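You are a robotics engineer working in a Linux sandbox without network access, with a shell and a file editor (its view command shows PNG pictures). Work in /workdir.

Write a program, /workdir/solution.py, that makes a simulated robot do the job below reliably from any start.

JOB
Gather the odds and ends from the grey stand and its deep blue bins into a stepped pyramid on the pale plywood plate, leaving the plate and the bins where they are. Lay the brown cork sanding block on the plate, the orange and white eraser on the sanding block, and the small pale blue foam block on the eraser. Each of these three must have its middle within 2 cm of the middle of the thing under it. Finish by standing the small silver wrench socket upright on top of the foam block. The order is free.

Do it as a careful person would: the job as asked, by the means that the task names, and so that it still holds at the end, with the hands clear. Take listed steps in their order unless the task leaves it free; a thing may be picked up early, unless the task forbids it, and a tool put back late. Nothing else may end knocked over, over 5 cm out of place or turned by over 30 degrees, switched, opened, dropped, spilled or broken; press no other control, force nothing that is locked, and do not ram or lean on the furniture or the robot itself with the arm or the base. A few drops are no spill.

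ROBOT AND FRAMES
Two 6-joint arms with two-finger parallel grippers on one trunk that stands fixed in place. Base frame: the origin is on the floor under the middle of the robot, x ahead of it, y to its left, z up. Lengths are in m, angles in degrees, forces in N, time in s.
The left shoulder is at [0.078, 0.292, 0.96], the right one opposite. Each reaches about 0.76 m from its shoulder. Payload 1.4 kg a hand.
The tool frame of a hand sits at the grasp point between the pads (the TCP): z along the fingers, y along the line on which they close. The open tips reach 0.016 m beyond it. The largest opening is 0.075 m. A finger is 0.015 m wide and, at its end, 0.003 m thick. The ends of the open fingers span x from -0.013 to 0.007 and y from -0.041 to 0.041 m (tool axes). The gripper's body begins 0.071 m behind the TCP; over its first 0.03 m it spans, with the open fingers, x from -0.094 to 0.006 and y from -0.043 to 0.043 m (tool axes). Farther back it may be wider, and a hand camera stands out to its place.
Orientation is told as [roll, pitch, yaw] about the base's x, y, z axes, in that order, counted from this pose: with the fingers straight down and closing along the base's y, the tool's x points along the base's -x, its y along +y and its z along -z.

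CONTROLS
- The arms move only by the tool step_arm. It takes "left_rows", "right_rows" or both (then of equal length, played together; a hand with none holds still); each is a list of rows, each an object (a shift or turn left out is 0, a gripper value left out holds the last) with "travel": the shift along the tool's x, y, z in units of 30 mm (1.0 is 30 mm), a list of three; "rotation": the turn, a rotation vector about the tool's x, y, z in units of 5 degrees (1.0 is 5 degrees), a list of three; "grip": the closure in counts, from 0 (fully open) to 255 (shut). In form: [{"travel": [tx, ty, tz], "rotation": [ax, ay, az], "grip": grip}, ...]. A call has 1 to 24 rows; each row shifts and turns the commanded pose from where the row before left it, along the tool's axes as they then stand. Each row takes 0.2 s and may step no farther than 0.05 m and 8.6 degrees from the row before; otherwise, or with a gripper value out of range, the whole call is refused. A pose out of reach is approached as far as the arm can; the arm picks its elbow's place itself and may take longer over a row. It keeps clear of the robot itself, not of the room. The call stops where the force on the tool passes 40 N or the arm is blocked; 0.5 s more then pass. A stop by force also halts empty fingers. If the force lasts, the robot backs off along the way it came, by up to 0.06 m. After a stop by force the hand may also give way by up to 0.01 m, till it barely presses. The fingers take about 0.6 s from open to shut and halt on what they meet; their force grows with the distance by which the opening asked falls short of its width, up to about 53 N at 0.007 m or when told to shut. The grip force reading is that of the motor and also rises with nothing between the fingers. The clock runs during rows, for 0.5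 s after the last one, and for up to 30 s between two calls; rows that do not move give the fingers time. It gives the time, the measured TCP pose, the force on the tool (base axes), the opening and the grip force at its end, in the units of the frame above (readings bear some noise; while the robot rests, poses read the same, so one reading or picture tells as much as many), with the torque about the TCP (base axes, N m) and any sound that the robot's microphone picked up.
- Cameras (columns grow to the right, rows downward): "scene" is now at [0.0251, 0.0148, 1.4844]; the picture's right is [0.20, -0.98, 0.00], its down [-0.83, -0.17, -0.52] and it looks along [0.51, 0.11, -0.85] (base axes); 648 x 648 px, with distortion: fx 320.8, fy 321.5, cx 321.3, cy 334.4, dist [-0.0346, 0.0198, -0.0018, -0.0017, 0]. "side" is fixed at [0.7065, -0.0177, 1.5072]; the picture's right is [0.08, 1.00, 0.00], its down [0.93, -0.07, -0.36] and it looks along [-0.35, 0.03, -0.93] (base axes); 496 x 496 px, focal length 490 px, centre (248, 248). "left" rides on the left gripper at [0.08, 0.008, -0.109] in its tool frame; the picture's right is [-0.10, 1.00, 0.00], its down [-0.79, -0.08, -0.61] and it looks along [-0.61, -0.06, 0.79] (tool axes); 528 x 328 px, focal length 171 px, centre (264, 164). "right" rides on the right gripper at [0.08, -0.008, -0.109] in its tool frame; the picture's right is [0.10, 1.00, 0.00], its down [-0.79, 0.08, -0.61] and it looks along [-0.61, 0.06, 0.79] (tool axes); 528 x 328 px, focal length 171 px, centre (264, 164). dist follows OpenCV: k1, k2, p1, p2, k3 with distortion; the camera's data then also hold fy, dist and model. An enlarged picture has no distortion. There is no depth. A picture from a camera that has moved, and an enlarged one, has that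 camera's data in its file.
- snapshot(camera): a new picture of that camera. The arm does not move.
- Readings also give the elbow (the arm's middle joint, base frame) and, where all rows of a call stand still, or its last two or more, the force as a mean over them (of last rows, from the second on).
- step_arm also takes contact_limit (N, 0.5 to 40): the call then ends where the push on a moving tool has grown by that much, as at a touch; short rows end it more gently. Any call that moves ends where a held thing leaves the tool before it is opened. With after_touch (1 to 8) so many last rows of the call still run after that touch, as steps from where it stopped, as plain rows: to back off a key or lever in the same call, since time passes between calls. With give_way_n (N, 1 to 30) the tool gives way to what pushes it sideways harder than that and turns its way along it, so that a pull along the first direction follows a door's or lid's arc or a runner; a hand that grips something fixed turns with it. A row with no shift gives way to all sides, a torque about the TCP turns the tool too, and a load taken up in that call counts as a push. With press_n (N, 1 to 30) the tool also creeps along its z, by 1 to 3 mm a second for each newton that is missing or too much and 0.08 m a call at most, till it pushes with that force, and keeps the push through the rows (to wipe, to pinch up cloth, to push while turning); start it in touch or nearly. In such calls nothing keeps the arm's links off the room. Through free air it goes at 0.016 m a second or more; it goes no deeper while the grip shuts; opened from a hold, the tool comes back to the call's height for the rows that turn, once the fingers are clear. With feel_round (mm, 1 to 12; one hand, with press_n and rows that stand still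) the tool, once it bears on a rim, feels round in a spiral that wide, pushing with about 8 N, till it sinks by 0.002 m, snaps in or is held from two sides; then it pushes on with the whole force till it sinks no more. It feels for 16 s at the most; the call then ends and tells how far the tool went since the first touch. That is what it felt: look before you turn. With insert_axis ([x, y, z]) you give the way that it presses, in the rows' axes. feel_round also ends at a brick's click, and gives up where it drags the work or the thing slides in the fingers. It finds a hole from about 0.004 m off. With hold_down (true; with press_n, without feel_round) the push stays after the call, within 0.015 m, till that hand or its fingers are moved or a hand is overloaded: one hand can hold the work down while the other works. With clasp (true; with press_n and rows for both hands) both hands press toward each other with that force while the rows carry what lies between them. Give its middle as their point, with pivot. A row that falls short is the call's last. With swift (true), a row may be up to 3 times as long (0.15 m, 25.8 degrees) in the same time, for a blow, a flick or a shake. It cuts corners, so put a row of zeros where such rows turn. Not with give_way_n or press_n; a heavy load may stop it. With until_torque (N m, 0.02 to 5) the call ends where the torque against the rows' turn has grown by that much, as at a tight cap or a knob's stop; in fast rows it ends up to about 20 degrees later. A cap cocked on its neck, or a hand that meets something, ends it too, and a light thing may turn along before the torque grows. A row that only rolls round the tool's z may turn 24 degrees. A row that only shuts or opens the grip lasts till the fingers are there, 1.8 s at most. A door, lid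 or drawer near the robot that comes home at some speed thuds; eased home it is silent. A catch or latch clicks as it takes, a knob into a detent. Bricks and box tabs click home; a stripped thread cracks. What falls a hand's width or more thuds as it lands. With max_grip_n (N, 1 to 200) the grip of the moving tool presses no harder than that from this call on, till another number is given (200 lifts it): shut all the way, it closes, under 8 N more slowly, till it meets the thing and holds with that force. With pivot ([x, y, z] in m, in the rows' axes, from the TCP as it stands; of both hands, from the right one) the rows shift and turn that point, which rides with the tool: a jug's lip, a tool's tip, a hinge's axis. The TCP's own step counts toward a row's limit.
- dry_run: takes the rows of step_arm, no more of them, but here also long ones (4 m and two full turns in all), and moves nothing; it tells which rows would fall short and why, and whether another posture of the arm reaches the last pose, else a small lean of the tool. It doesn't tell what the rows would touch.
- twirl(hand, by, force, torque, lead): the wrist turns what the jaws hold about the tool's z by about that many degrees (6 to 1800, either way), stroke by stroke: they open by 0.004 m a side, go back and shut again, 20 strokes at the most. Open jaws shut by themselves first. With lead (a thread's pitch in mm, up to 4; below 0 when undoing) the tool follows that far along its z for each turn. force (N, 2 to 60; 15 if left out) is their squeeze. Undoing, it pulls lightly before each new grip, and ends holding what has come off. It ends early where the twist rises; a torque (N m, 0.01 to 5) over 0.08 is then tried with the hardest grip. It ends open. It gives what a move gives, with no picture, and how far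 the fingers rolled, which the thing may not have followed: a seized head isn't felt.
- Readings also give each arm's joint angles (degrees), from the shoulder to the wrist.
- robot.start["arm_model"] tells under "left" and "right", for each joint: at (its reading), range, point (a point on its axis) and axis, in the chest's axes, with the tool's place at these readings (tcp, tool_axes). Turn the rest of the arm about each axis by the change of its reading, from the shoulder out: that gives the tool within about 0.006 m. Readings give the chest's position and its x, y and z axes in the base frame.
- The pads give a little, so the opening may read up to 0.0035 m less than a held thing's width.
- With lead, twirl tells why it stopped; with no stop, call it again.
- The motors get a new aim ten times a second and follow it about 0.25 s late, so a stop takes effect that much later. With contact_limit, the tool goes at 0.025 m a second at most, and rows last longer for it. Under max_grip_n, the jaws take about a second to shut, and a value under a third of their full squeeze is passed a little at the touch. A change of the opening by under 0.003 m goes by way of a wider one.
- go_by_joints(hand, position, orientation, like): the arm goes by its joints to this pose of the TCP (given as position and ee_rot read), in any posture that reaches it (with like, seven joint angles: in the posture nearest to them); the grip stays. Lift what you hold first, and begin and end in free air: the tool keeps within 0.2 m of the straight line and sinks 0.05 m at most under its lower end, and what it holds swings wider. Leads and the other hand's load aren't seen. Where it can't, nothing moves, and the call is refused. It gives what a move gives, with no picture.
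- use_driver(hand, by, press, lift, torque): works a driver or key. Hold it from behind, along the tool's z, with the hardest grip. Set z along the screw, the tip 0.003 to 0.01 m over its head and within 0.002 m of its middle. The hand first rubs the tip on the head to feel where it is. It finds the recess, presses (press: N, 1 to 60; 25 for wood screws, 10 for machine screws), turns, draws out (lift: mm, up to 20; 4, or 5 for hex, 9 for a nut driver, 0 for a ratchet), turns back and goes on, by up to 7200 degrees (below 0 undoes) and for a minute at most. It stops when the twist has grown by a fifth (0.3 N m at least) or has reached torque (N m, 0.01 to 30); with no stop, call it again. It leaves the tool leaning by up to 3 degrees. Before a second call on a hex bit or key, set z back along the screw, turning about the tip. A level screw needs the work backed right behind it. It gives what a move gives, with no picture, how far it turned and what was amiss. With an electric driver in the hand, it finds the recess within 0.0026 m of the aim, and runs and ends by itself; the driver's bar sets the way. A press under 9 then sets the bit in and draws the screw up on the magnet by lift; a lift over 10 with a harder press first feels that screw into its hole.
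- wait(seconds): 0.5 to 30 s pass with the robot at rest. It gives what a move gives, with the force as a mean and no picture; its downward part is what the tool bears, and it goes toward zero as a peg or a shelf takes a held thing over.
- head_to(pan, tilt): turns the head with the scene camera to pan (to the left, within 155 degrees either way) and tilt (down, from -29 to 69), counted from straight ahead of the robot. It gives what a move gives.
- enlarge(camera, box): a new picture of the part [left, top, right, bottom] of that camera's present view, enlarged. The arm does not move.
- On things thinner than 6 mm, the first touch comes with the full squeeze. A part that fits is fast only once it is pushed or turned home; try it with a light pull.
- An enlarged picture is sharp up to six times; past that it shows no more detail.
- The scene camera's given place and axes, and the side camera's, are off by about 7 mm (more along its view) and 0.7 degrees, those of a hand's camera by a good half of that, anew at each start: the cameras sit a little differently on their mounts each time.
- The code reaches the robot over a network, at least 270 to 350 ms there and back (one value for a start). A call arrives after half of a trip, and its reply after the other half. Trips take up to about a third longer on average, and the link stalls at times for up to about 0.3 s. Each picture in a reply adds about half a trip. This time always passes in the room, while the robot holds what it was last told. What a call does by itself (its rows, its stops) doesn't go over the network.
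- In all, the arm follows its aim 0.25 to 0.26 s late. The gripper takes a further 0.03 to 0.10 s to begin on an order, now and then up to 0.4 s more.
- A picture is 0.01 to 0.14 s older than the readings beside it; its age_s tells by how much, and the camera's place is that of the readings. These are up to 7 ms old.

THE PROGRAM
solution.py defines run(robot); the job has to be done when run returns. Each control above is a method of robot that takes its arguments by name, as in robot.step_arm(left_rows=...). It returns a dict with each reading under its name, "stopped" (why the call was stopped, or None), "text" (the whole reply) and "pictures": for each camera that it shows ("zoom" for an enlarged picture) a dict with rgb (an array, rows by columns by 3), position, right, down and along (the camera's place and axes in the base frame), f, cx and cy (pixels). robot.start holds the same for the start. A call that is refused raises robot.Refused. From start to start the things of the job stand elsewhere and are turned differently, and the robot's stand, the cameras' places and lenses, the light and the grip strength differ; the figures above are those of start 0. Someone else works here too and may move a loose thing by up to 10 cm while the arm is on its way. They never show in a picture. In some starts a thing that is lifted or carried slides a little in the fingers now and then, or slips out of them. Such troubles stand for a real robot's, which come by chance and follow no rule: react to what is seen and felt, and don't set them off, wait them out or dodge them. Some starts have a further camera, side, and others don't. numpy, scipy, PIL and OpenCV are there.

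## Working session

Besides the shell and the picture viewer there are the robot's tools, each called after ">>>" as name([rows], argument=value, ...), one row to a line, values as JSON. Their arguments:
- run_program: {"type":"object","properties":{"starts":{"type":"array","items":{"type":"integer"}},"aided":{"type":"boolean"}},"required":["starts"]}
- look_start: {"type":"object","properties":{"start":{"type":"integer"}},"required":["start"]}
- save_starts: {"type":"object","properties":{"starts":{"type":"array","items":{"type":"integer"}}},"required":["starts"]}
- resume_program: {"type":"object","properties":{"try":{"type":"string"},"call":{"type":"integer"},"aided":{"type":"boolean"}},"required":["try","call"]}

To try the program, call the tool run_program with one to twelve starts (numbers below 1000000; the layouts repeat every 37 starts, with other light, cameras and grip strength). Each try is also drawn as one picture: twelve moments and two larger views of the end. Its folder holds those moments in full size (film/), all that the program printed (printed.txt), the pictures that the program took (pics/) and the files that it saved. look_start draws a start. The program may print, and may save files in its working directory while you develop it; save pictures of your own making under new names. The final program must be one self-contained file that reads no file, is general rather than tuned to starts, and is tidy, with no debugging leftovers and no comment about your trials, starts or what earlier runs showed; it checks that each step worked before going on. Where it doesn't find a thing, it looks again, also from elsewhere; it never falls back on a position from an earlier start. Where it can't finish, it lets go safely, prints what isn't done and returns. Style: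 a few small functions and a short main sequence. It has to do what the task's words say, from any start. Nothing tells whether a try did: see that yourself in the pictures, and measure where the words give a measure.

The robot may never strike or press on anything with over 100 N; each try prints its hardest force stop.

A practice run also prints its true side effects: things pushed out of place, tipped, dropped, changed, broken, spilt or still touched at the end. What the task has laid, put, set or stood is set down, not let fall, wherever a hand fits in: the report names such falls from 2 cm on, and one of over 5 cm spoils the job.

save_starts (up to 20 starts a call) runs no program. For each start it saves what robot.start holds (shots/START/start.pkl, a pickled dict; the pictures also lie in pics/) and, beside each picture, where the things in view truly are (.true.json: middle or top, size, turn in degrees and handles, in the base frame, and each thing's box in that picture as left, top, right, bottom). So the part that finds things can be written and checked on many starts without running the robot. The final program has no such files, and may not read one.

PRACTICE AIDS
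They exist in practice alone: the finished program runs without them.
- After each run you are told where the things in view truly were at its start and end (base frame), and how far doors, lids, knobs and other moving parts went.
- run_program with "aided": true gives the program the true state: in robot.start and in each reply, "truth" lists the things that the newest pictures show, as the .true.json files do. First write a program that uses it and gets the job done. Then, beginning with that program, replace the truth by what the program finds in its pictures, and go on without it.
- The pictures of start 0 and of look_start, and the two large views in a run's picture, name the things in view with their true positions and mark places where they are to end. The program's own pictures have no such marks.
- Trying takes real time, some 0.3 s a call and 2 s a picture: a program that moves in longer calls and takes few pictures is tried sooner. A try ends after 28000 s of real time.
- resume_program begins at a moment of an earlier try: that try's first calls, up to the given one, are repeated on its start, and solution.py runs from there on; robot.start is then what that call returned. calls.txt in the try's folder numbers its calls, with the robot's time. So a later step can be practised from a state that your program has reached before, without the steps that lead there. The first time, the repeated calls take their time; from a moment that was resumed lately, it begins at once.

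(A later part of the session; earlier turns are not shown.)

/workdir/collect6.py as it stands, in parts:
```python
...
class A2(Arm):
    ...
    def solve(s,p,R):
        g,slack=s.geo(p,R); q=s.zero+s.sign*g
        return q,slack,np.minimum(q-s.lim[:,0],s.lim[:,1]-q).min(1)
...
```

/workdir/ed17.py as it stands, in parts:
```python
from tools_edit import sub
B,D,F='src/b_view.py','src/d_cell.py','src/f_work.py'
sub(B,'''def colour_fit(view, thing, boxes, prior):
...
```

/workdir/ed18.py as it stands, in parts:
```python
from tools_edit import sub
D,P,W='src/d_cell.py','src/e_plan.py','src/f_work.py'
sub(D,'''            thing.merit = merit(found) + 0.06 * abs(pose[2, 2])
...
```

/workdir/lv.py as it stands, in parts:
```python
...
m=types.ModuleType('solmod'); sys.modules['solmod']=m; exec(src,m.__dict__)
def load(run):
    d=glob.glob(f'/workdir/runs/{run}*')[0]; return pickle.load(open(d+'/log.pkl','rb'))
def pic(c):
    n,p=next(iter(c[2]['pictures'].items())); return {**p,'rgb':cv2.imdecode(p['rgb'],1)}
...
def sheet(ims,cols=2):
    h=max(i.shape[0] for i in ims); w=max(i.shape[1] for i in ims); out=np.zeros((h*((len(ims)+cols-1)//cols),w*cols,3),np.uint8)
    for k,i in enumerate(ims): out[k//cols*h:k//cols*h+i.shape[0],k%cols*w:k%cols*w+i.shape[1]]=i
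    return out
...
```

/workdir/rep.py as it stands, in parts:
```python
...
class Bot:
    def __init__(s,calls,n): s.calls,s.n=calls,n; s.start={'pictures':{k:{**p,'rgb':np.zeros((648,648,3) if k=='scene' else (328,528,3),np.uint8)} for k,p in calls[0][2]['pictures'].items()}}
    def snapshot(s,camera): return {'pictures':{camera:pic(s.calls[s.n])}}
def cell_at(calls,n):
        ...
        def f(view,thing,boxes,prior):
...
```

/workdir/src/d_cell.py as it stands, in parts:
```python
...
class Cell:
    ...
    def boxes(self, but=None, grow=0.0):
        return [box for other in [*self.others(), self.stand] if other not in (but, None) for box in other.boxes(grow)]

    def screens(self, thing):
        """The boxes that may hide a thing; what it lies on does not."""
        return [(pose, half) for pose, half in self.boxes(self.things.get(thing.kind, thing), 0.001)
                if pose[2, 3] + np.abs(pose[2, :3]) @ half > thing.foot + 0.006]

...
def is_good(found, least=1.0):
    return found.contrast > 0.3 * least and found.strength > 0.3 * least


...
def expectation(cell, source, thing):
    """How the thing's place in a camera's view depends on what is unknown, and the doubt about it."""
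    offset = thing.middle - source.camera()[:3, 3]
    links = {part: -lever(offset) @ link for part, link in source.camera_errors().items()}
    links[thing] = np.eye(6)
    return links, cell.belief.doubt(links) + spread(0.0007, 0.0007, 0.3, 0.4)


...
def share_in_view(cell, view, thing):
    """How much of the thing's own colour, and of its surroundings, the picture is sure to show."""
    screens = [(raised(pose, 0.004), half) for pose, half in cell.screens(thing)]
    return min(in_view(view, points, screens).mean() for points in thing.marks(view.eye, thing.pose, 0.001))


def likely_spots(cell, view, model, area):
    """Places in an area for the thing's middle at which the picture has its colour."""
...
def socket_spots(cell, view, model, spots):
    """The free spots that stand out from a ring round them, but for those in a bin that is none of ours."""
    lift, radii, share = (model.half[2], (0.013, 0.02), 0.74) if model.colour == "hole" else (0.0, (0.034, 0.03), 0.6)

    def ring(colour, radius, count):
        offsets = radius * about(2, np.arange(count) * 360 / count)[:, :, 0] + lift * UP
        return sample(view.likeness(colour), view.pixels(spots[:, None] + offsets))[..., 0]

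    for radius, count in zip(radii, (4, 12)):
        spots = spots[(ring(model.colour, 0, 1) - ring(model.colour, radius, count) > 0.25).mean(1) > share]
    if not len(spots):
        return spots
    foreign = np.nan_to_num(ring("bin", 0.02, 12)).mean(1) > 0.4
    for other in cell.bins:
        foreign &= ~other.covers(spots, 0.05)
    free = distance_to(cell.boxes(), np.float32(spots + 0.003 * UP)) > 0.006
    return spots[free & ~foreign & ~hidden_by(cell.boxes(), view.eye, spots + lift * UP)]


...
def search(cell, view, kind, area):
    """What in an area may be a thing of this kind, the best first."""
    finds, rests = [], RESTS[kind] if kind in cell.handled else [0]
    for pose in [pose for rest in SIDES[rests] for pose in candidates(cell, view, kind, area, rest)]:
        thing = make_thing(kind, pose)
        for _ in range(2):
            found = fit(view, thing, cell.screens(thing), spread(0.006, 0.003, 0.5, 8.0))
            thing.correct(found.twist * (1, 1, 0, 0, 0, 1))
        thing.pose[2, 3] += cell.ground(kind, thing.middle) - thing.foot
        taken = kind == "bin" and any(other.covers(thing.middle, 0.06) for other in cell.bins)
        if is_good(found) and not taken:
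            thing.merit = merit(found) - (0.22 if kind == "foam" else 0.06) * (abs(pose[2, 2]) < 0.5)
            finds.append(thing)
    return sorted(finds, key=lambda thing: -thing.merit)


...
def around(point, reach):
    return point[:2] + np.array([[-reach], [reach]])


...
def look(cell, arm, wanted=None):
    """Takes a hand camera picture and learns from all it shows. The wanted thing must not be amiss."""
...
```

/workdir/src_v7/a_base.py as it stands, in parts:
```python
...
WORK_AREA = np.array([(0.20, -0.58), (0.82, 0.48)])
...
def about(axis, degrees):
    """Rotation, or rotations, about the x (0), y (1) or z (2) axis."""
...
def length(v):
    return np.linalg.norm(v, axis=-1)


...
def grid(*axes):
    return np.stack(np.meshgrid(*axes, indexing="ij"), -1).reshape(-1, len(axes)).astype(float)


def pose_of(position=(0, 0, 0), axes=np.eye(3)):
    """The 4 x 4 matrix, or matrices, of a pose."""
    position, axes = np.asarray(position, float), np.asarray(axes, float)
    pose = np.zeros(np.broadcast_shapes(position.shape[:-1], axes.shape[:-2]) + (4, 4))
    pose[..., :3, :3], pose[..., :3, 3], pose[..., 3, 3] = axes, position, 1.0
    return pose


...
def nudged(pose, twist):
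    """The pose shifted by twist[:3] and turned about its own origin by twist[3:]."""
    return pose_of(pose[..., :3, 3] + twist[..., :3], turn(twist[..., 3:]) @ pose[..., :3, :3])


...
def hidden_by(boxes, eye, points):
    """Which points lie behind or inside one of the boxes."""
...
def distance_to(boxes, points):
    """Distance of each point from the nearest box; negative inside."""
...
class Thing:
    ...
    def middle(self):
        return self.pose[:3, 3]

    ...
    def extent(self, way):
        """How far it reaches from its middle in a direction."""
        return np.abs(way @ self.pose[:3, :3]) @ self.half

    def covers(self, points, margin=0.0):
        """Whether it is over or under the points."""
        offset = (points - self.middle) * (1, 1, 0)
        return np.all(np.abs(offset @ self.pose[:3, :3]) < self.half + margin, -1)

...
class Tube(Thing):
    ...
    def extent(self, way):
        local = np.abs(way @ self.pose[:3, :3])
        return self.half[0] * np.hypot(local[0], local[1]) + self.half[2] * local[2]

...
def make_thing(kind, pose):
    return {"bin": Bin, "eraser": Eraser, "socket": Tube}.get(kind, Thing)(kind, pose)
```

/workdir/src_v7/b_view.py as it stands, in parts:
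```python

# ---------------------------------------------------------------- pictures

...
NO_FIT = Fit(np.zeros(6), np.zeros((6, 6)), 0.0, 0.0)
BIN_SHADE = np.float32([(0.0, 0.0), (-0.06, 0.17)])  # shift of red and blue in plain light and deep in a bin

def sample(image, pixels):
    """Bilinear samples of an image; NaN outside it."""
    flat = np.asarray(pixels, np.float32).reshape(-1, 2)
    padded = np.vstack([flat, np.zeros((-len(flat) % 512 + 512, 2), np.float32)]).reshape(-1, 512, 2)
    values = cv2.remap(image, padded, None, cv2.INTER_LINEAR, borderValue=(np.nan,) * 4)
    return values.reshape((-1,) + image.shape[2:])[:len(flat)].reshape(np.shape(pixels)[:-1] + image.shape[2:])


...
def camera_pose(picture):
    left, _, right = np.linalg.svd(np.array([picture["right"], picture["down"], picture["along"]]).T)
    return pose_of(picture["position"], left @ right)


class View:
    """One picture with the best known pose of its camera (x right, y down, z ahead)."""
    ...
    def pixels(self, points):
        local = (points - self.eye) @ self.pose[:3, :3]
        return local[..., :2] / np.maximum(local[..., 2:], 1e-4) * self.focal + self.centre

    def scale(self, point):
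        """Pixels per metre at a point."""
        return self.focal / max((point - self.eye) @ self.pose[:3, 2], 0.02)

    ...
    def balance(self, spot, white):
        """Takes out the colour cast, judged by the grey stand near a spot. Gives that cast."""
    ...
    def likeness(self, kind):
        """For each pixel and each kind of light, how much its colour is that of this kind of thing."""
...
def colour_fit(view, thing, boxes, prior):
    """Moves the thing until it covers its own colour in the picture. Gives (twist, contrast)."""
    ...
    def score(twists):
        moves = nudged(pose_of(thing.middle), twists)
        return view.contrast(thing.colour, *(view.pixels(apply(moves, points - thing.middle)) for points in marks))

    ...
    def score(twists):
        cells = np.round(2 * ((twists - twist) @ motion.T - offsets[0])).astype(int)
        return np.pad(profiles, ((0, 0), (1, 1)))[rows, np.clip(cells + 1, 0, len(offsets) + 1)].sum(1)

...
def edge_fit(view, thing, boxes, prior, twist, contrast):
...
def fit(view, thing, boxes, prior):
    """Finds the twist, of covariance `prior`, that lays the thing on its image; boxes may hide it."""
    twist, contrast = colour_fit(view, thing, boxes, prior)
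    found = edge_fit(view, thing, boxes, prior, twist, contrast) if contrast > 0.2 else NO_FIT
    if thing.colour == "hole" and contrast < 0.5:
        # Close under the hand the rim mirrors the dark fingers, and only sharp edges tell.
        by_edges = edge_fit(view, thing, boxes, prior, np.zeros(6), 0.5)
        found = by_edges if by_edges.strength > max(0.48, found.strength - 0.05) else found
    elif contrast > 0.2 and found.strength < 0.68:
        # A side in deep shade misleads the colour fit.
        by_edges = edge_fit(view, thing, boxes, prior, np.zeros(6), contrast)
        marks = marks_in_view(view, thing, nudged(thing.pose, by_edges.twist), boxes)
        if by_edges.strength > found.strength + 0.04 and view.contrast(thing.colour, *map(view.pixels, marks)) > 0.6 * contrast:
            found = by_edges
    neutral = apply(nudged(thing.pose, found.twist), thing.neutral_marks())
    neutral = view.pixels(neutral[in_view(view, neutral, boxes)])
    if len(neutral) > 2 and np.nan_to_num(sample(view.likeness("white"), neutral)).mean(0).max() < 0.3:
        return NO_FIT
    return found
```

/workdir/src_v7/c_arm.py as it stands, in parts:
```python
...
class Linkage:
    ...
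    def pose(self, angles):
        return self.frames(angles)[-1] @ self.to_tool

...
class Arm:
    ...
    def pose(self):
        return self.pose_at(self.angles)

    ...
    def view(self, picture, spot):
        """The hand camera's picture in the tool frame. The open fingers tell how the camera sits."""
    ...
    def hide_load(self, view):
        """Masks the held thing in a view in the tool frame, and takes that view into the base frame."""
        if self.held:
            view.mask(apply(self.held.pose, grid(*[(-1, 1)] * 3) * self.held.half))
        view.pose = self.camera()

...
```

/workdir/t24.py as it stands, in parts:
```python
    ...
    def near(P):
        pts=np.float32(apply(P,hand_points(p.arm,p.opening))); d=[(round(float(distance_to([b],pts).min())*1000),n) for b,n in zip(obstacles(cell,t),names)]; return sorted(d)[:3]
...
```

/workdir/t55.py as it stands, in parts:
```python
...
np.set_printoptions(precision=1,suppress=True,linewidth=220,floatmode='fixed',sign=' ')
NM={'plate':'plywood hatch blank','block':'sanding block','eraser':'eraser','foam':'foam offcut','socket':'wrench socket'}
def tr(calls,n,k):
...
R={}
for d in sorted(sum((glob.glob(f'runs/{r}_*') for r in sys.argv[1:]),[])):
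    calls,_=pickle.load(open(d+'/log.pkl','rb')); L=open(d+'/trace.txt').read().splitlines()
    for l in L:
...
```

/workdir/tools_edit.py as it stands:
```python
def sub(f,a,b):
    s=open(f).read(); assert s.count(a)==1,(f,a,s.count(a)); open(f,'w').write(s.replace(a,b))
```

```bash
cd /workdir && cat > t56.py <<'E'
# edges-only fits of eraser and foam: at their true places with poor colour, and at places where nothing lies
import sys,glob,re
from rep import *
rng=np.random.default_rng(0); rows=[]
for d in sorted(sum((glob.glob(f'runs/{r}_*') for r in sys.argv[2:]),[])):
    calls,fits=pickle.load(open(d+'/log.pkl','rb'))
    for n,c in enumerate(calls):
        if c[0]!='snapshot' or n>200: continue
        cell,arm=cell_at(calls,n)
        if arm.held: continue
        ks=[k for k in ('eraser','foam') if k in cell.things and m.length((cell.things[k].middle-arm.pose()[:3,3])[:2])<.06 and any(b.covers(cell.things[k].middle) for b in cell.bins)]
        if not ks: continue
        v=arm.view(pic(c),cell.things['plate'].middle); arm.hide_load(v)
        T={t['name']:t for t in c[2].get('truth') or []}
        for k in ks:
            t=cell.things[k]; P=t.pose.copy(); tr=T.get({'eraser':'eraser','foam':'foam offcut'}[k]); b=next(b for b in cell.bins if b.covers(t.middle))
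            there=tr is not None and m.length(np.array(tr['centre'])-t.middle)<.022
            for j in range(7):
                if j:
                    for _ in range(50):
                        ax=m.about(2,rng.choice([0,90,180,270])+rng.normal()*4)@b.pose[:3,:3]; t.pose=m.pose_of(P[:3,3],ax)
                        lim=b.half[:2]-.004-[t.extent(b.pose[:3,0]),t.extent(b.pose[:3,1])]
                        u=np.clip(rng.uniform(-1.4,1.4,2),-1,1)*lim; t.pose[:2,3]=(b.pose@np.r_[u,0,1])[:2]
                        if m.length(t.middle-P[:3,3])>.07 and m.share_in_view(cell,v,t)>.25: break
                share=m.share_in_view(cell,v,t)
                if share>.25:
                    prior=m.expectation(cell,arm,t)[1]; cc=m.colour_fit(v,t,cell.screens(t),prior)[1]; f=m.edge_fit(v,t,cell.screens(t),prior,np.zeros(6),.5)
                    rows.append((d[5:],n,k,'empty' if j else 'there' if there else 'gone',share,cc,f.strength,f.twist@np.linalg.solve(prior,f.twist)))
            t.pose=P
pickle.dump(rows,open(sys.argv[1],'wb'))
E
(python t56.py /tmp/h1.pkl 027 025 & python t56.py /tmp/h2.pkl 026 022 021; wait) 2>&1 | tail -5
python - <<'E'
import pickle,numpy as np
np.set_printoptions(precision=2,suppress=True,linewidth=220)
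R=pickle.load(open('/tmp/h1.pkl','rb'))+pickle.load(open('/tmp/h2.pkl','rb'))
for k in ('eraser','foam'):
    for w in ('empty','gone','there'):
        A=np.array([r[4:] for r in R if r[2]==k and r[3]==w and r[5]<.5])
        if len(A): print(k,w,len(A),'of',sum(r[2]==k and r[3]==w for r in R),'strength',np.percentile(A[:,2],[0,10,50,90,99,100]))
for r in R:
    if r[3]=='there' and r[5]<.35 or r[3]!='there' and r[6]>.5: print(*r[:4],np.array(r[4:]))
E
```

```text
eraser empty 825 of 844 strength [0.01 0.08 0.16 0.24 0.34 0.42]
eraser gone 1 of 1 strength [0.12 0.12 0.12 0.12 0.12 0.12]
eraser there 19 of 126 strength [0.18 0.73 0.74 0.77 0.81 0.81]
foam empty 1404 of 1423 strength [0.   0.05 0.12 0.21 0.31 0.43]
foam gone 8 of 8 strength [0.04 0.04 0.07 0.08 0.09 0.09]
foam there 4 of 226 strength [0.69 0.69 0.7  0.71 0.72 0.72]
025_start48 52 eraser there [0.35 0.   0.18 0.19]
027_start60 88 foam there [0.29 0.   0.69 0.8 ]
027_start62 64 eraser there [0.3  0.   0.81 0.31]
027_start62 124 foam there [0.83 0.21 0.71 0.34]
027_start66 54 eraser there [0.85 0.12 0.76 0.88]
027_start66 64 eraser there [0.98 0.23 0.74 1.16]
027_start66 75 eraser there [0.98 0.32 0.74 1.5 ]
027_start66 78 eraser there [0.88 0.11 0.75 0.18]
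027_start66 89 eraser there [0.98 0.33 0.73 0.84]
027_start66 92 eraser there [0.88 0.2  0.77 0.33]
027_start66 105 eraser there [0.85 0.16 0.77 0.96]
027_start66 115 eraser there [0.98 0.3  0.74 0.6 ]
027_start66 127 eraser there [0.98 0.19 0.73 1.19]
027_start66 138 eraser there [0.98 0.22 0.73 0.84]
027_start66 149 eraser there [0.98 0.17 0.74 0.83]
027_start66 160 eraser there [0.98 0.27 0.73 1.68]
027_start66 175 eraser there [0.92 0.12 0.77 0.27]
027_start66 189 eraser there [0.9  0.19 0.76 0.35]
027_start66 200 eraser there [0.98 0.28 0.73 0.81]
```

```bash
cd /workdir && python - <<'E'
from tools_edit import sub
sub('src/b_view.py','''    if thing.colour == "hole" and contrast < 0.5:
        # Close under the hand the rim mirrors the dark fingers, and only sharp edges tell.
        by_edges = edge_fit(view, thing, boxes, prior, np.zeros(6), 0.5)
        found = by_edges if by_edges.strength > max(0.48, found.strength - 0.05) else found
''','''    if contrast < 0.5 and thing.colour in SURE_EDGES:
        # Deep in a bin or close under the hand the colours fade, and only sharp edges tell.
        by_edges = edge_fit(view, thing, boxes, prior, np.zeros(6), 0.55)
        found = by_edges if by_edges.strength > max(SURE_EDGES[thing.colour], found.strength - 0.05) else found
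''')
sub('src/b_view.py','''BIN_SHADE =''','''SURE_EDGES = {"hole": 0.48, "eraser": 0.56, "foam": 0.56}  # edge strength that chance does not reach
BIN_SHADE =''')
E
cat > t57.py <<'E'
# data for the socket search: head surveys and high hand views in which the socket stands on the stand
import sys,glob
from rep import *
out=[]; seen=set()
for d in sorted(glob.glob('runs/0[12]*'),reverse=True):
    s=d.split('start')[1]
    if s in seen: continue
    try: calls,fits=pickle.load(open(d+'/log.pkl','rb'))
    except Exception: continue
    try:
        T={t['name']:t for c in calls[:6] for t in c[2].get('truth') or []}
        if 'wrench socket' not in T: continue
        ns=[n for n,c in enumerate(calls) if c[0]=='snapshot']; cell,arm=cell_at(calls,ns[0])
        n=next(n for n,c in enumerate(calls) if c[0]=='enlarge'); off=cell.things['plate'].middle-T['plywood hatch blank']['centre']
        cell.things.pop('socket',None); cell.robot=cell.head.robot=None
        for a in cell.arms: a.robot=None
        if not hasattr(cell,'lost_at'): continue
        out.append((d[5:],n,'head',cell,calls[n][2]['pictures']['zoom'],np.array(T['wrench socket']['centre'])+off)); seen.add(s)
        k=0
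        for n in ns:
            cell,arm=cell_at(calls,n); t=cell.things.get('socket'); T={t['name']:t for t in calls[n][2].get('truth') or []}
            if t and abs(t.foot-.6)<.002 and 'wrench socket' in T and T['wrench socket'].get('tilt',0)<5 and m.length(t.middle-T['wrench socket']['centre'])<.022 and arm.pose()[2,3]>.72 and k<2:
                v=arm.view(pic(calls[n]),t.middle); arm.hide_load(v)
                if m.share_in_view(cell,v,t)>.95 and v.scale(t.middle)>450:
                    cell.things.pop('socket'); cell.robot=cell.head.robot=None
                    for a in cell.arms: a.robot=None
                    out.append((d[5:],n,arm.hand,cell,calls[n][2]['pictures'][arm.hand],t.middle.copy())); k+=1
    except Exception as e: print(d,repr(e)[:80])
pickle.dump(out,open('/tmp/sock.pkl','wb')); print(len(out),len(seen))
E
python t57.py 2>&1 | tail
cat > t58.py <<'E'
import sys,time
from rep import *
D=pickle.load(open('/tmp/sock.pkl','rb')); part=int(sys.argv[1])
def view_of(cell,src,p,spot):
    p={**p,'rgb':cv2.imdecode(p['rgb'],1)}
    if src=='head':
        v=m.View(p,m.nudged(m.camera_pose(p),cell.head.error.value)); v.balance(m.WORK_AREA.mean(0),None); cell.stand=None; return v,m.WORK_AREA
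    arm=next(a for a in cell.arms if a.hand==src); v=arm.view(p,spot); arm.hide_load(v); return v,m.around(spot+(.04,-.03,0),.15)
if __name__=='__main__':
    res=[]; t0=time.time()
    for d,n,src,cell,p,true in D[part::2]:
        v,area=view_of(cell,src,p,true); cell.handled=set(sys.argv[2:])
        F=m.search(cell,v,'socket',area); order=[]
        for f in F:
            if all(m.length(f.middle-o.middle)>.02 for o in order): order.append(f)
        rank=next((k for k,f in enumerate(order) if m.length((f.middle-true)[:2])<.015),9)
        res.append((src=='head',rank,len(order)))
        if rank>0: print(d,n,src,'rank',rank,[f'{f.merit:.2f}' for f in order],(true*1000).round())
    R=np.array(res)
    for h in (1,0): A=R[R[:,0]==h]; print('head' if h else 'hand',len(A),'ranks',np.bincount(A[:,1],minlength=10),'false finds',(A[:,2]-(A[:,1]<9)).mean().round(2))
    print('time',time.time()-t0)
E
python t58.py 0 > o1.txt & python t58.py 1 > o2.txt; wait; cat o1.txt o2.txt
```

```text
165 69
027_start68 3 head rank 9 ['1.63'] [575. -63. 614.]
027_start62 3 head rank 9 ['1.66'] [ 342. -374.  614.]
027_start59 3 head rank 9 ['1.56'] [ 434. -200.  614.]
026_start73 38 left rank 9 ['1.84'] [ 563. -123.  614.]
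026_start53 3 head rank 9 ['1.93', '1.61'] [424. -47. 614.]
026_start51 3 head rank 9 ['2.00', '1.48'] [ 536. -109.  614.]
025_start72 62 left rank 9 [] [ 518. -237.  614.]
025_start61 3 head rank 9 [] [ 530. -103.  614.]
025_start41 3 head rank 1 ['1.63', '1.63'] [379. -34. 614.]
022_start46 3 head rank 9 ['2.62'] [536.  17. 614.]
022_start45 32 left rank 9 ['1.68'] [524. -58. 614.]
022_start39 30 left rank 9 ['1.93'] [ 475. -150.  614.]
021_start57 3 head rank 1 ['1.69', '1.60'] [ 514. -147.  614.]
021_start44 3 head rank 1 ['2.05', '1.69', '1.50'] [ 292. -318.  614.]
021_start43 35 left rank 9 [] [ 410. -186.  614.]
021_start36 31 left rank 9 ['1.95', '1.23'] [ 563. -124.  614.]
021_start35 3 head rank 9 [] [ 495. -254.  614.]
021_start34 34 left rank 9 ['1.85'] [ 352. -115.  614.]
017_start28 3 head rank 9 ['1.63'] [ 440. -205.  614.]
017_start27 35 left rank 9 ['1.85', '1.27', '1.00'] [376. -55. 614.]
014_start24 3 head rank 9 [] [ 541. -126.  614.]
014_start22 3 head rank 9 ['1.62', '1.43'] [ 413. -200.  614.]
014_start19 3 head rank 9 [] [ 433. -102.  614.]
014_start16 3 head rank 9 ['2.04'] [417. -52. 614.]
013_start14 3 head rank 9 ['1.77'] [ 527. -107.  614.]
012_start6 3 head rank 9 ['1.31'] [ 410. -177.  614.]
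head 38 ranks [20  3  0  0  0  0  0  0  0 15] false finds 0.66
hand 45 ranks [37  0  0  0  0  0  0  0  0  8] false finds 0.31
time 42.71758818626404
027_start70 35 left rank 9 ['1.88'] [ 512. -191.  614.]
027_start67 3 head rank 9 [] [ 455. -193.  614.]
027_start65 3 head rank 9 ['1.68', '1.63'] [ 440. -193.  614.]
027_start64 29 left rank 9 ['1.85', '1.21', '0.99'] [373. -58. 614.]
026_start58 36 left rank 9 ['2.05'] [ 380. -195.  614.]
026_start56 3 head rank 9 ['1.60'] [ 419. -121.  614.]
025_start72 3 head rank 9 [] [ 497. -240.  614.]
025_start38 34 left rank 9 ['1.88'] [ 586. -173.  614.]
022_start42 35 left rank 9 ['2.26'] [ 457. -115.  614.]
022_start40 3 head rank 9 ['1.46'] [ 438. -132.  614.]
021_start57 9 left rank 9 ['1.72', '0.93'] [ 516. -149.  614.]
021_start34 3 head rank 1 ['1.77', '1.54'] [ 339. -105.  614.]
021_start31 3 head rank 9 ['2.14'] [576. -71. 614.]
020_start33 3 head rank 9 [] [ 507. -193.  614.]
020_start30 3 head rank 9 [] [ 454. -193.  614.]
017_start25 3 head rank 9 [] [ 341. -374.  614.]
014_start21 3 head rank 9 [] [ 368. -200.  614.]
013_start8 3 head rank 9 ['1.34'] [517. -51. 614.]
012_start7 3 head rank 2 ['1.78', '1.76', '1.71'] [ 303. -301.  614.]
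012_start6 32 left rank 9 ['1.82'] [ 409. -179.  614.]
012_start4 3 head rank 9 ['1.75'] [386. -35. 614.]
head 31 ranks [17  1  1  0  0  0  0  0  0 12] false finds 0.55
hand 51 ranks [44  0  0  0  0  0  0  0  0  7] false finds 0.25
time 37.54074478149414
```

```bash
cd /workdir && head -8 runs/027_start68/trace.txt | cut -c1-150; python - <<'E'
import sys; sys.argv=['x','0']
from t58 import *
ims=[]
for d,n,src,cell,p,true in D:
    if (d,n) in (('027_start68',3),('027_start62',3),('027_start59',3),('026_start73',38),('026_start53',3),('025_start61',3),('027_start67',3),('027_start70',35)):
        v,area=view_of(cell,src,p,true); cell.handled=set(); F=m.search(cell,v,'socket',area)
        print(d,n,(true*1000).round(),[(f.middle*1000).round() for f in F])
        c=v.pixels(true); im=cv2.getRectSubPix(np.uint8(v.rgb[...,::-1]),(50,50),(float(c[0]),float(c[1]))); ims.append(cv2.resize(im,None,fx=6,fy=6,interpolation=cv2.INTER_CUBIC))
cv2.imwrite('/tmp/lv.png',sheet(ims,4))
E
```

```text
[  1   2.5]     move l 189 miss [-1.7  0.1  1.3]
[  2   6.1]     move r 350 miss [-0.7 -1.6  0.7]
[  3   6.1]   head True bin:0.62/0.66/3 [388.6 263.4 662.5] 
[  3   6.1]   head True bin:0.81/0.66/1 [556.7 259.7 662.5] 
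[  3   6.1]   head True pla:0.99/0.68/1 [432.6  22.2 606. ] [ -1.4 -15.8  -0. ]
[  3   6.1]   head True blo:1.00/0.71/0 [653.8  38.3 615. ] [ -0.2 -14.7   0. ]
[  4   6.1]   head True era:0.95/0.75/0 [382.8 257.9 610. ] [ -4.2 -12.1   0. ]
[  5   6.1]   head True foa:1.00/0.64/0 [554.8 238.1 615. ] [ -2.2 -11.9  -0. ]
027_start70 35 [ 512. -191.  614.] [array([ 528., -188.,  614.])]
027_start68 3 [575. -63. 614.] [array([357., 413., 614.])]
027_start67 3 [ 455. -193.  614.] []
027_start62 3 [ 342. -374.  614.] [array([678.,   3., 614.])]
027_start59 3 [ 434. -200.  614.] [array([822., 107., 614.])]
026_start73 38 [ 563. -123.  614.] [array([ 528., -131.,  614.]), array([ 523., -123.,  614.])]
026_start53 3 [424. -47. 614.] [array([503., 427., 614.]), array([431., 425., 614.])]
025_start61 3 [ 530. -103.  614.] []
```

View /tmp/lv.png

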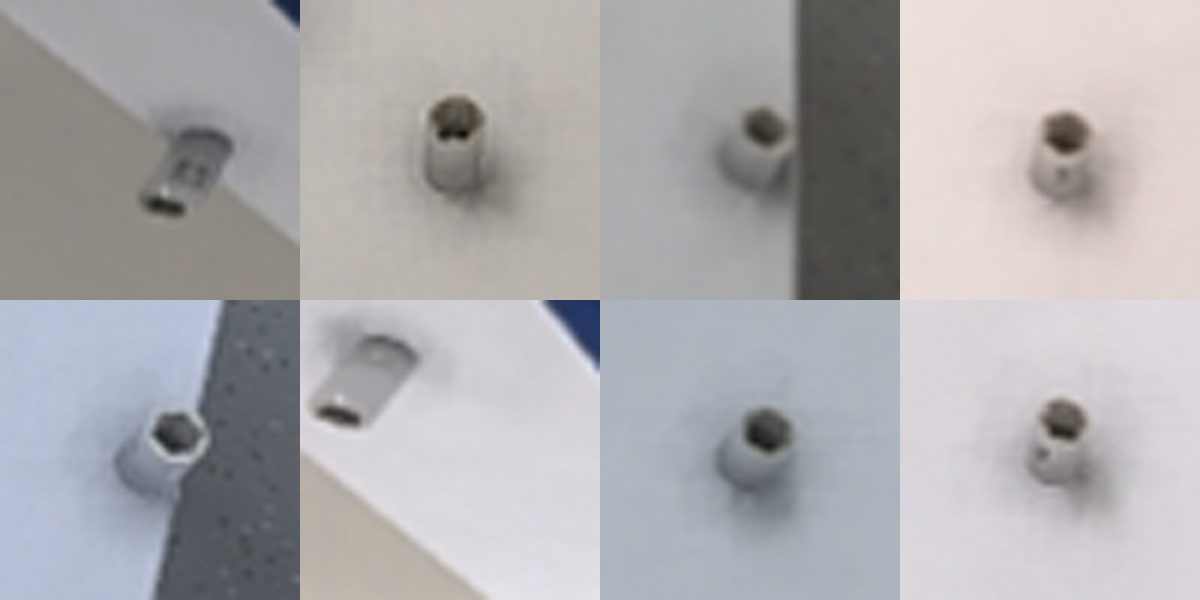

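```bash
cd /workdir && for d in runs/02[67]_*; do echo -n "$(basename $d): "; awk '/PICK/{exit} /INSPECT/{n++} END{print n+0}' $d/trace.txt; done | tr '\n' ' '; echo; python - <<'E'
import sys; sys.argv=['x','0']
from t58 import *
old=m.fit
def f(*a):
    r=old(*a); print('   fit',(a[1].middle*1000).round(),f'{r.contrast:.2f}/{r.strength:.2f}'); return r
m.fit=f
for d,n,src,cell,p,true in D:
    if (d,n) in (('027_start68',3),('025_start61',3),('027_start62',3)):
        v,area=view_of(cell,src,p,true); cell.handled=set(); print(d,(true*1000).round())
        S=m.likely_spots(cell,v,m.make_thing('socket',m.pose_of()),area); print(' spots',len(S),'near',(m.length((S-true)[:,:2])<.012).sum())
        F=m.search(cell,v,'socket',area)
E
```

```text
026_start49: 0 026_start50: 0 026_start51: 4 026_start52: 0 026_start53: 3 026_start54: 0 026_start55: 0 026_start56: 4 026_start58: 0 026_start73: 0 027_start59: 8 027_start60: 7 027_start62: 5 027_start63: 0 027_start64: 0 027_start65: 5 027_start66: 0 027_start67: 5 027_start68: 6 027_start69: 0 027_start70: 0 027_start71: 0 
027_start68 [575. -63. 614.]
 spots 1582 near 40
   fit [522. 414. 614.] 1.12/0.18
   fit [506. 421. 614.] 0.00/0.00
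   fit [354. 412. 614.] 1.34/0.15
   fit [345. 421. 614.] 1.56/0.32
   fit [484. 414. 614.] 0.89/0.22
   fit [484. 409. 614.] 0.00/0.00
   fit [498. 426. 614.] 0.00/0.00
   fit [498. 426. 614.] 0.00/0.00
   fit [336. 414. 614.] 1.80/0.27
   fit [352. 412. 614.] 1.39/0.11
   fit [514. 430. 614.] 1.46/0.16
   fit [515. 425. 614.] 1.19/0.00
027_start62 [ 342. -374.  614.]
 spots 2868 near 37
   fit [720. -28. 614.] 0.00/0.00
   fit [720. -28. 614.] 0.00/0.00
   fit [594.  86. 614.] 1.44/0.02
   fit [593.  89. 614.] 0.00/0.00
   fit [730. -54. 614.] 1.34/0.12
   fit [731. -51. 614.] 1.22/0.29
   fit [580. 104. 614.] 1.54/0.14
   fit [590.  90. 614.] 0.00/0.00
   fit [606.  94. 614.] 1.30/0.11
   fit [605.  89. 614.] 1.15/0.09
   fit [680.  -2. 614.] 0.77/0.37
   fit [678.   3. 614.] 0.92/0.37
025_start61 [ 530. -103.  614.]
 spots 1297 near 34
   fit [360. 476. 614.] 1.81/0.04
   fit [344. 488. 614.] 0.00/0.00
   fit [472. 478. 614.] 0.00/0.00
   fit [472. 478. 614.] 0.00/0.00
   fit [398. 478. 614.] 0.68/0.13
   fit [398. 473. 614.] 0.67/0.15
   fit [558. 478. 614.] 1.28/0.25
   fit [551. 492. 614.] 1.47/0.07
   fit [330. 478. 614.] 0.00/0.00
   fit [330. 478. 614.] 0.00/0.00
   fit [322. 464. 614.] 0.00/0.00
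   fit [322. 464. 614.] 0.00/0.00
```

```bash
cd /workdir && cat > t59.py <<'E'
import sys; sys.argv=['x','0']
from t58 import *
np.set_printoptions(precision=2,suppress=True,linewidth=220)
out=[]
for d,n,src,cell,p,true in D:
    v,area=view_of(cell,src,p,true); model=m.make_thing('socket',m.pose_of())
    S=m.grid(*(np.arange(lo,hi,.002) for lo,hi in area.T),[0.628]); L=v.likeness('hole')
    def ring(S,r,c): return m.sample(L,v.pixels(S[:,None]+r*m.about(2,np.arange(c)*360/c)[:,:,0]))[...,0]
    S=S[(ring(S,0,1)-ring(S,.009,4)>.02).all(1)]
    S=S[~m.hidden_by(cell.boxes(),v.eye,S)&(m.distance_to(cell.boxes(),np.float32(S-.011*m.UP))>.006)]
    c=np.nanmean(ring(S,.0025,4),1)[:,None]
    out.append((d,n,src,S,true,c-ring(S,.0088,12),c-ring(S,.013,12),c-ring(S,.02,12)))
pickle.dump(out,open('/tmp/rings.pkl','wb'))
E
python t59.py 2>&1 | tail -3; python - <<'E'
import pickle,numpy as np
np.set_printoptions(precision=2,suppress=True,linewidth=220)
O=pickle.load(open('/tmp/rings.pkl','rb'))
def test(name,score):
    for head in (True,False):
        ranks=[];ts=[]
        for d,n,src,S,true,A,B,C in O:
            if (src=='head')!=head: continue
            s=np.nan_to_num(score(*(np.sort(np.nan_to_num(X,nan=0),1) for X in (A,B,C))),nan=-9).copy(); r=9; near=np.linalg.norm((S-true)[:,:2],axis=1)<.018
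            ts.append(s[near].max() if near.any() else -1)
            for k in range(9):
                if not len(s): break
                i=s.argmax()
                if near[i]: r=k;break
                s[np.linalg.norm(S-S[i],axis=1)<.014]=-9
            ranks.append(r)
        print(f'{name:22}','head' if head else 'hand',np.bincount(ranks,minlength=10),'true score',np.percentile(ts,[0,3,10,50]))
test('rim min',lambda A,B,C:A[:,0])
test('rim 2nd',lambda A,B,C:A[:,1])
test('rim 3rd',lambda A,B,C:A[:,2])
test('min(rim2,C6)',lambda A,B,C:np.minimum(A[:,1],C[:,6]))
test('min(rim0,C6)',lambda A,B,C:np.minimum(A[:,0],C[:,6]))
test('rim0+C1',lambda A,B,C:A[:,0]+C[:,1])
E
```

```text
rim min                head [69  0  0  0  0  0  0  0  0  0] true score [0.41 0.46 0.53 0.68]
rim min                hand [84  2  1  0  2  0  0  0  0  7] true score [-1.   -1.    0.09  0.56]
rim 2nd                head [63  5  0  1  0  0  0  0  0  0] true score [0.43 0.5  0.55 0.69]
rim 2nd                hand [85  1  1  1  1  0  0  0  0  7] true score [-1.   -1.    0.14  0.61]
rim 3rd                head [50  8  1  4  0  2  1  2  0  1] true score [0.43 0.52 0.56 0.71]
rim 3rd                hand [84  2  0  2  0  0  0  0  0  8] true score [-1.   -1.    0.2   0.63]
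min(rim2,C6)           head [63  5  0  1  0  0  0  0  0  0] true score [0.41 0.5  0.55 0.69]
min(rim2,C6)           hand [85  1  1  1  1  0  0  0  0  7] true score [-1.   -1.    0.14  0.61]
min(rim0,C6)           head [69  0  0  0  0  0  0  0  0  0] true score [0.41 0.46 0.52 0.68]
min(rim0,C6)           hand [84  2  1  0  2  0  0  0  0  7] true score [-1.   -1.    0.09  0.56]
rim0+C1                head [48 11  3  2  0  2  1  2  0  0] true score [0.58 0.62 0.81 1.26]
rim0+C1                hand [85  2  1  0  0  1  0  0  0  7] true score [-1.   -1.    0.44  1.18]
```

```bash
cd /workdir && cat > ed19.py <<'E'
from tools_edit import sub
D,P,W='src/d_cell.py','src/e_plan.py','src/f_work.py'
sub(D,'''    lift, radii, share = (model.half[2], (0.013, 0.02), 0.74) if model.colour == "hole" else (0.0, (0.034, 0.03), 0.6)
''','''    lift, rim, share = (model.half[2], 0.0088, 0.99) if model.colour == "hole" else (0.0, 0.032, 0.6)
''')
sub(D,'''    for radius, count in zip(radii, (4, 12)):
        spots = spots[(ring(model.colour, 0, 1) - ring(model.colour, radius, count) > 0.25).mean(1) > share]
''','''    for count in (4, 12):
        spots = spots[(ring(model.colour, 0, 1) - ring(model.colour, rim, count) > 0.22).mean(1) > share]
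''')
sub(D,'''        if is_good(found) and not taken:
''','''        if is_good(found) and not taken and (kind != "socket" or share_in_view(cell, view, thing) > 0.6):
''')
E
python ed19.py; python t58.py 0 > o1.txt & python t58.py 1 > o2.txt; wait; cat o1.txt o2.txt | grep -v 'left rank 9'
python - <<'E'
from rep import *
calls,_=load('027_start59')
for n,spot in ((14,(.4,-.1)),(17,(.4,-.3))):
    cell,arm=cell_at(calls,n); v=m.look(cell,arm); print(n,[((f.middle*1000).round(),round(f.merit,2)) for f in m.search(cell,v,'socket',m.around(np.array(spot),.15))])
E
```

```text
027_start68 3 head rank 9 [] [575. -63. 614.]
027_start62 3 head rank 9 ['1.66'] [ 342. -374.  614.]
027_start59 3 head rank 1 ['1.61', '1.61'] [ 434. -200.  614.]
026_start53 3 head rank 1 ['1.86', '1.62'] [424. -47. 614.]
026_start51 3 head rank 9 ['1.62'] [ 536. -109.  614.]
021_start57 3 head rank 1 ['1.69', '1.60'] [ 514. -147.  614.]
017_start28 3 head rank 9 [] [ 440. -205.  614.]
014_start19 3 head rank 9 [] [ 433. -102.  614.]
014_start16 3 head rank 1 ['1.66', '1.59', '1.38'] [417. -52. 614.]
013_start14 3 head rank 9 [] [ 527. -107.  614.]
head 38 ranks [28  4  0  0  0  0  0  0  0  6] false finds 0.45
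hand 45 ranks [37  0  0  0  0  0  0  0  0  8] false finds 0.11
time 41.80961322784424
027_start67 3 head rank 9 [] [ 455. -193.  614.]
027_start65 3 head rank 9 [] [ 440. -193.  614.]
022_start40 3 head rank 9 [] [ 438. -132.  614.]
021_start34 3 head rank 1 ['1.77', '1.54'] [ 339. -105.  614.]
021_start31 3 head rank 9 ['1.75'] [576. -71. 614.]
020_start30 3 head rank 9 [] [ 454. -193.  614.]
017_start25 3 head rank 9 [] [ 341. -374.  614.]
013_start8 3 head rank 9 ['1.35'] [517. -51. 614.]
012_start4 3 head rank 9 ['1.75', '1.41'] [386. -35. 614.]
head 31 ranks [22  1  0  0  0  0  0  0  0  8] false finds 0.23
hand 51 ranks [44  0  0  0  0  0  0  0  0  7] false finds 0.14
time 35.73957443237305
14 [(array([ 422., -198.,  614.]), np.float64(1.73))]
17 [(array([ 321., -223.,  614.]), np.float64(1.34))]
```

```bash
cd /workdir && python - <<'E'
import sys; sys.argv=['x','0']
from t58 import *
old=m.fit
def f(*a):
    r=old(*a); print(' ',(a[1].middle[:2]*1000).round(),f'{r.contrast:.2f}/{r.strength:.2f}',end=''); return r
m.fit=f
for d,n,src,cell,p,true in D:
    if (d,n) in (('027_start68',3),('027_start67',3),('027_start62',3),('026_start51',3),('014_start19',3)):
        v,area=view_of(cell,src,p,true); cell.handled=set(); print(d,(true*1000).round())
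        S=m.likely_spots(cell,v,m.make_thing('socket',m.pose_of()),area); print(' spots',len(S),'near',(m.length((S-true)[:,:2])<.012).sum())
        F=m.search(cell,v,'socket',area); print()
E
```

```text
027_start68 [575. -63. 614.]
 spots 102 near 9
  [522. 412.] 0.00/0.00  [522. 412.] 0.00/0.00  [354. 414.] 1.34/0.29  [352. 414.] 1.37/0.32  [484. 414.] 0.89/0.22  [484. 409.] 0.00/0.00  [496. 424.] 0.00/0.00  [496. 424.] 0.00/0.00  [554. 428.] 0.81/0.50  [550. 420.] 1.24/0.33  [780. 368.] 0.00/0.00  [780. 368.] 0.00/0.00
027_start67 [ 455. -193.  614.]
 spots 49 near 9
  [556. 424.] 0.95/0.30  [555. 427.] 1.10/0.27  [478. 424.] 0.96/0.20  [477. 423.] 0.97/0.19  [358. 454.] 1.17/0.23  [365. 435.] 1.29/0.07  [494. 440.] 0.80/0.14  [481. 426.] 0.50/0.15  [414. 424.] 0.69/0.12  [413. 422.] 0.68/0.09  [444. 424.] 0.63/0.13  [437. 421.] 0.74/0.29
027_start62 [ 342. -374.  614.]
 spots 140 near 10
  [720. -26.] 0.00/0.00  [720. -26.] 0.00/0.00  [594.  86.] 1.44/0.02  [593.  89.] 0.00/0.00  [738. -46.] 1.11/0.31  [724. -28.] 0.00/0.00  [580. 104.] 1.54/0.14  [590.  90.] 0.00/0.00  [606.  94.] 1.30/0.11  [605.  89.] 1.15/0.09  [680.  -2.] 0.77/0.37  [678.   3.] 0.92/0.37
026_start51 [ 536. -109.  614.]
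 spots 55 near 10
  [520. 416.] 1.21/0.09  [501. 408.] 0.00/0.00  [456. 414.] 0.81/0.30  [454. 418.] 1.01/0.31  [326. 414.] 1.25/0.06  [317. 420.] 0.00/0.00  [500. 418.] 1.73/0.50  [518. 417.] 1.30/0.27  [310. 416.] 1.57/0.39  [326. 417.] 1.25/0.15  [470. 428.] 0.00/0.00  [470. 428.] 0.00/0.00
014_start19 [ 433. -102.  614.]
 spots 81 near 11
  [370. 454.] 1.31/0.14  [372. 466.] 1.32/0.11  [536. 472.] 0.00/0.00  [536. 472.] 0.00/0.00  [484. 454.] 0.00/0.00  [484. 454.] 0.00/0.00  [502. 472.] 0.00/0.00  [502. 472.] 0.00/0.00  [564. 470.] 1.24/0.16  [543. 477.] 1.74/0.26  [442. 454.] 0.63/0.14  [438. 451.] 0.62/0.10
```

```bash
cd /workdir && python - <<'E'
from rep import *
import glob
ims=[]
for d in sorted(glob.glob('runs/0[12]*')):
    try: calls,fits=pickle.load(open(d+'/log.pkl','rb'))
    except Exception: continue
    k=0
    for n,c in enumerate(calls):
        T={t['name']:t for t in c[2].get('truth') or []}; t=T.get('wrench socket')
        if c[0]=='enlarge' and t and t.get('tilt',0)>45 and k<7:
            p=pic(c); v=m.View(p,m.camera_pose(p)); P=np.array(t['centre'])
            F=[f for f in fits if f[0]==n and f[1]=='socket' and len(f[6])]
            if not F or v.scale(P)<1500: continue
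            c0=F[-1][6].reshape(-1,2).mean(0); s=int(v.scale(P)*.06)
            im=cv2.getRectSubPix(np.ascontiguousarray(p['rgb'][...,::-1]),(s,s),(float(c0[0]),float(c0[1]))); im=cv2.resize(im,(260,260),interpolation=cv2.INTER_CUBIC)
            cv2.putText(im,f"{d[5:]} {n} {c[1]['camera'][0]} t{t['tilt']}",(2,12),0,.42,(0,255,255)); ims.append(im); k+=1; last=t
print(len(ims),last); cv2.imwrite('/tmp/lv.png',sheet(ims[:24],6))
E
```

```text
35 {'name': 'wrench socket', 'centre': [0.394, 0.054, 0.608], 'size': [0.019, 0.018, 0.028], 'yaw': -99.0, 'tilt': 90, 'foot_top_z': [0.595, 0.622]}
```

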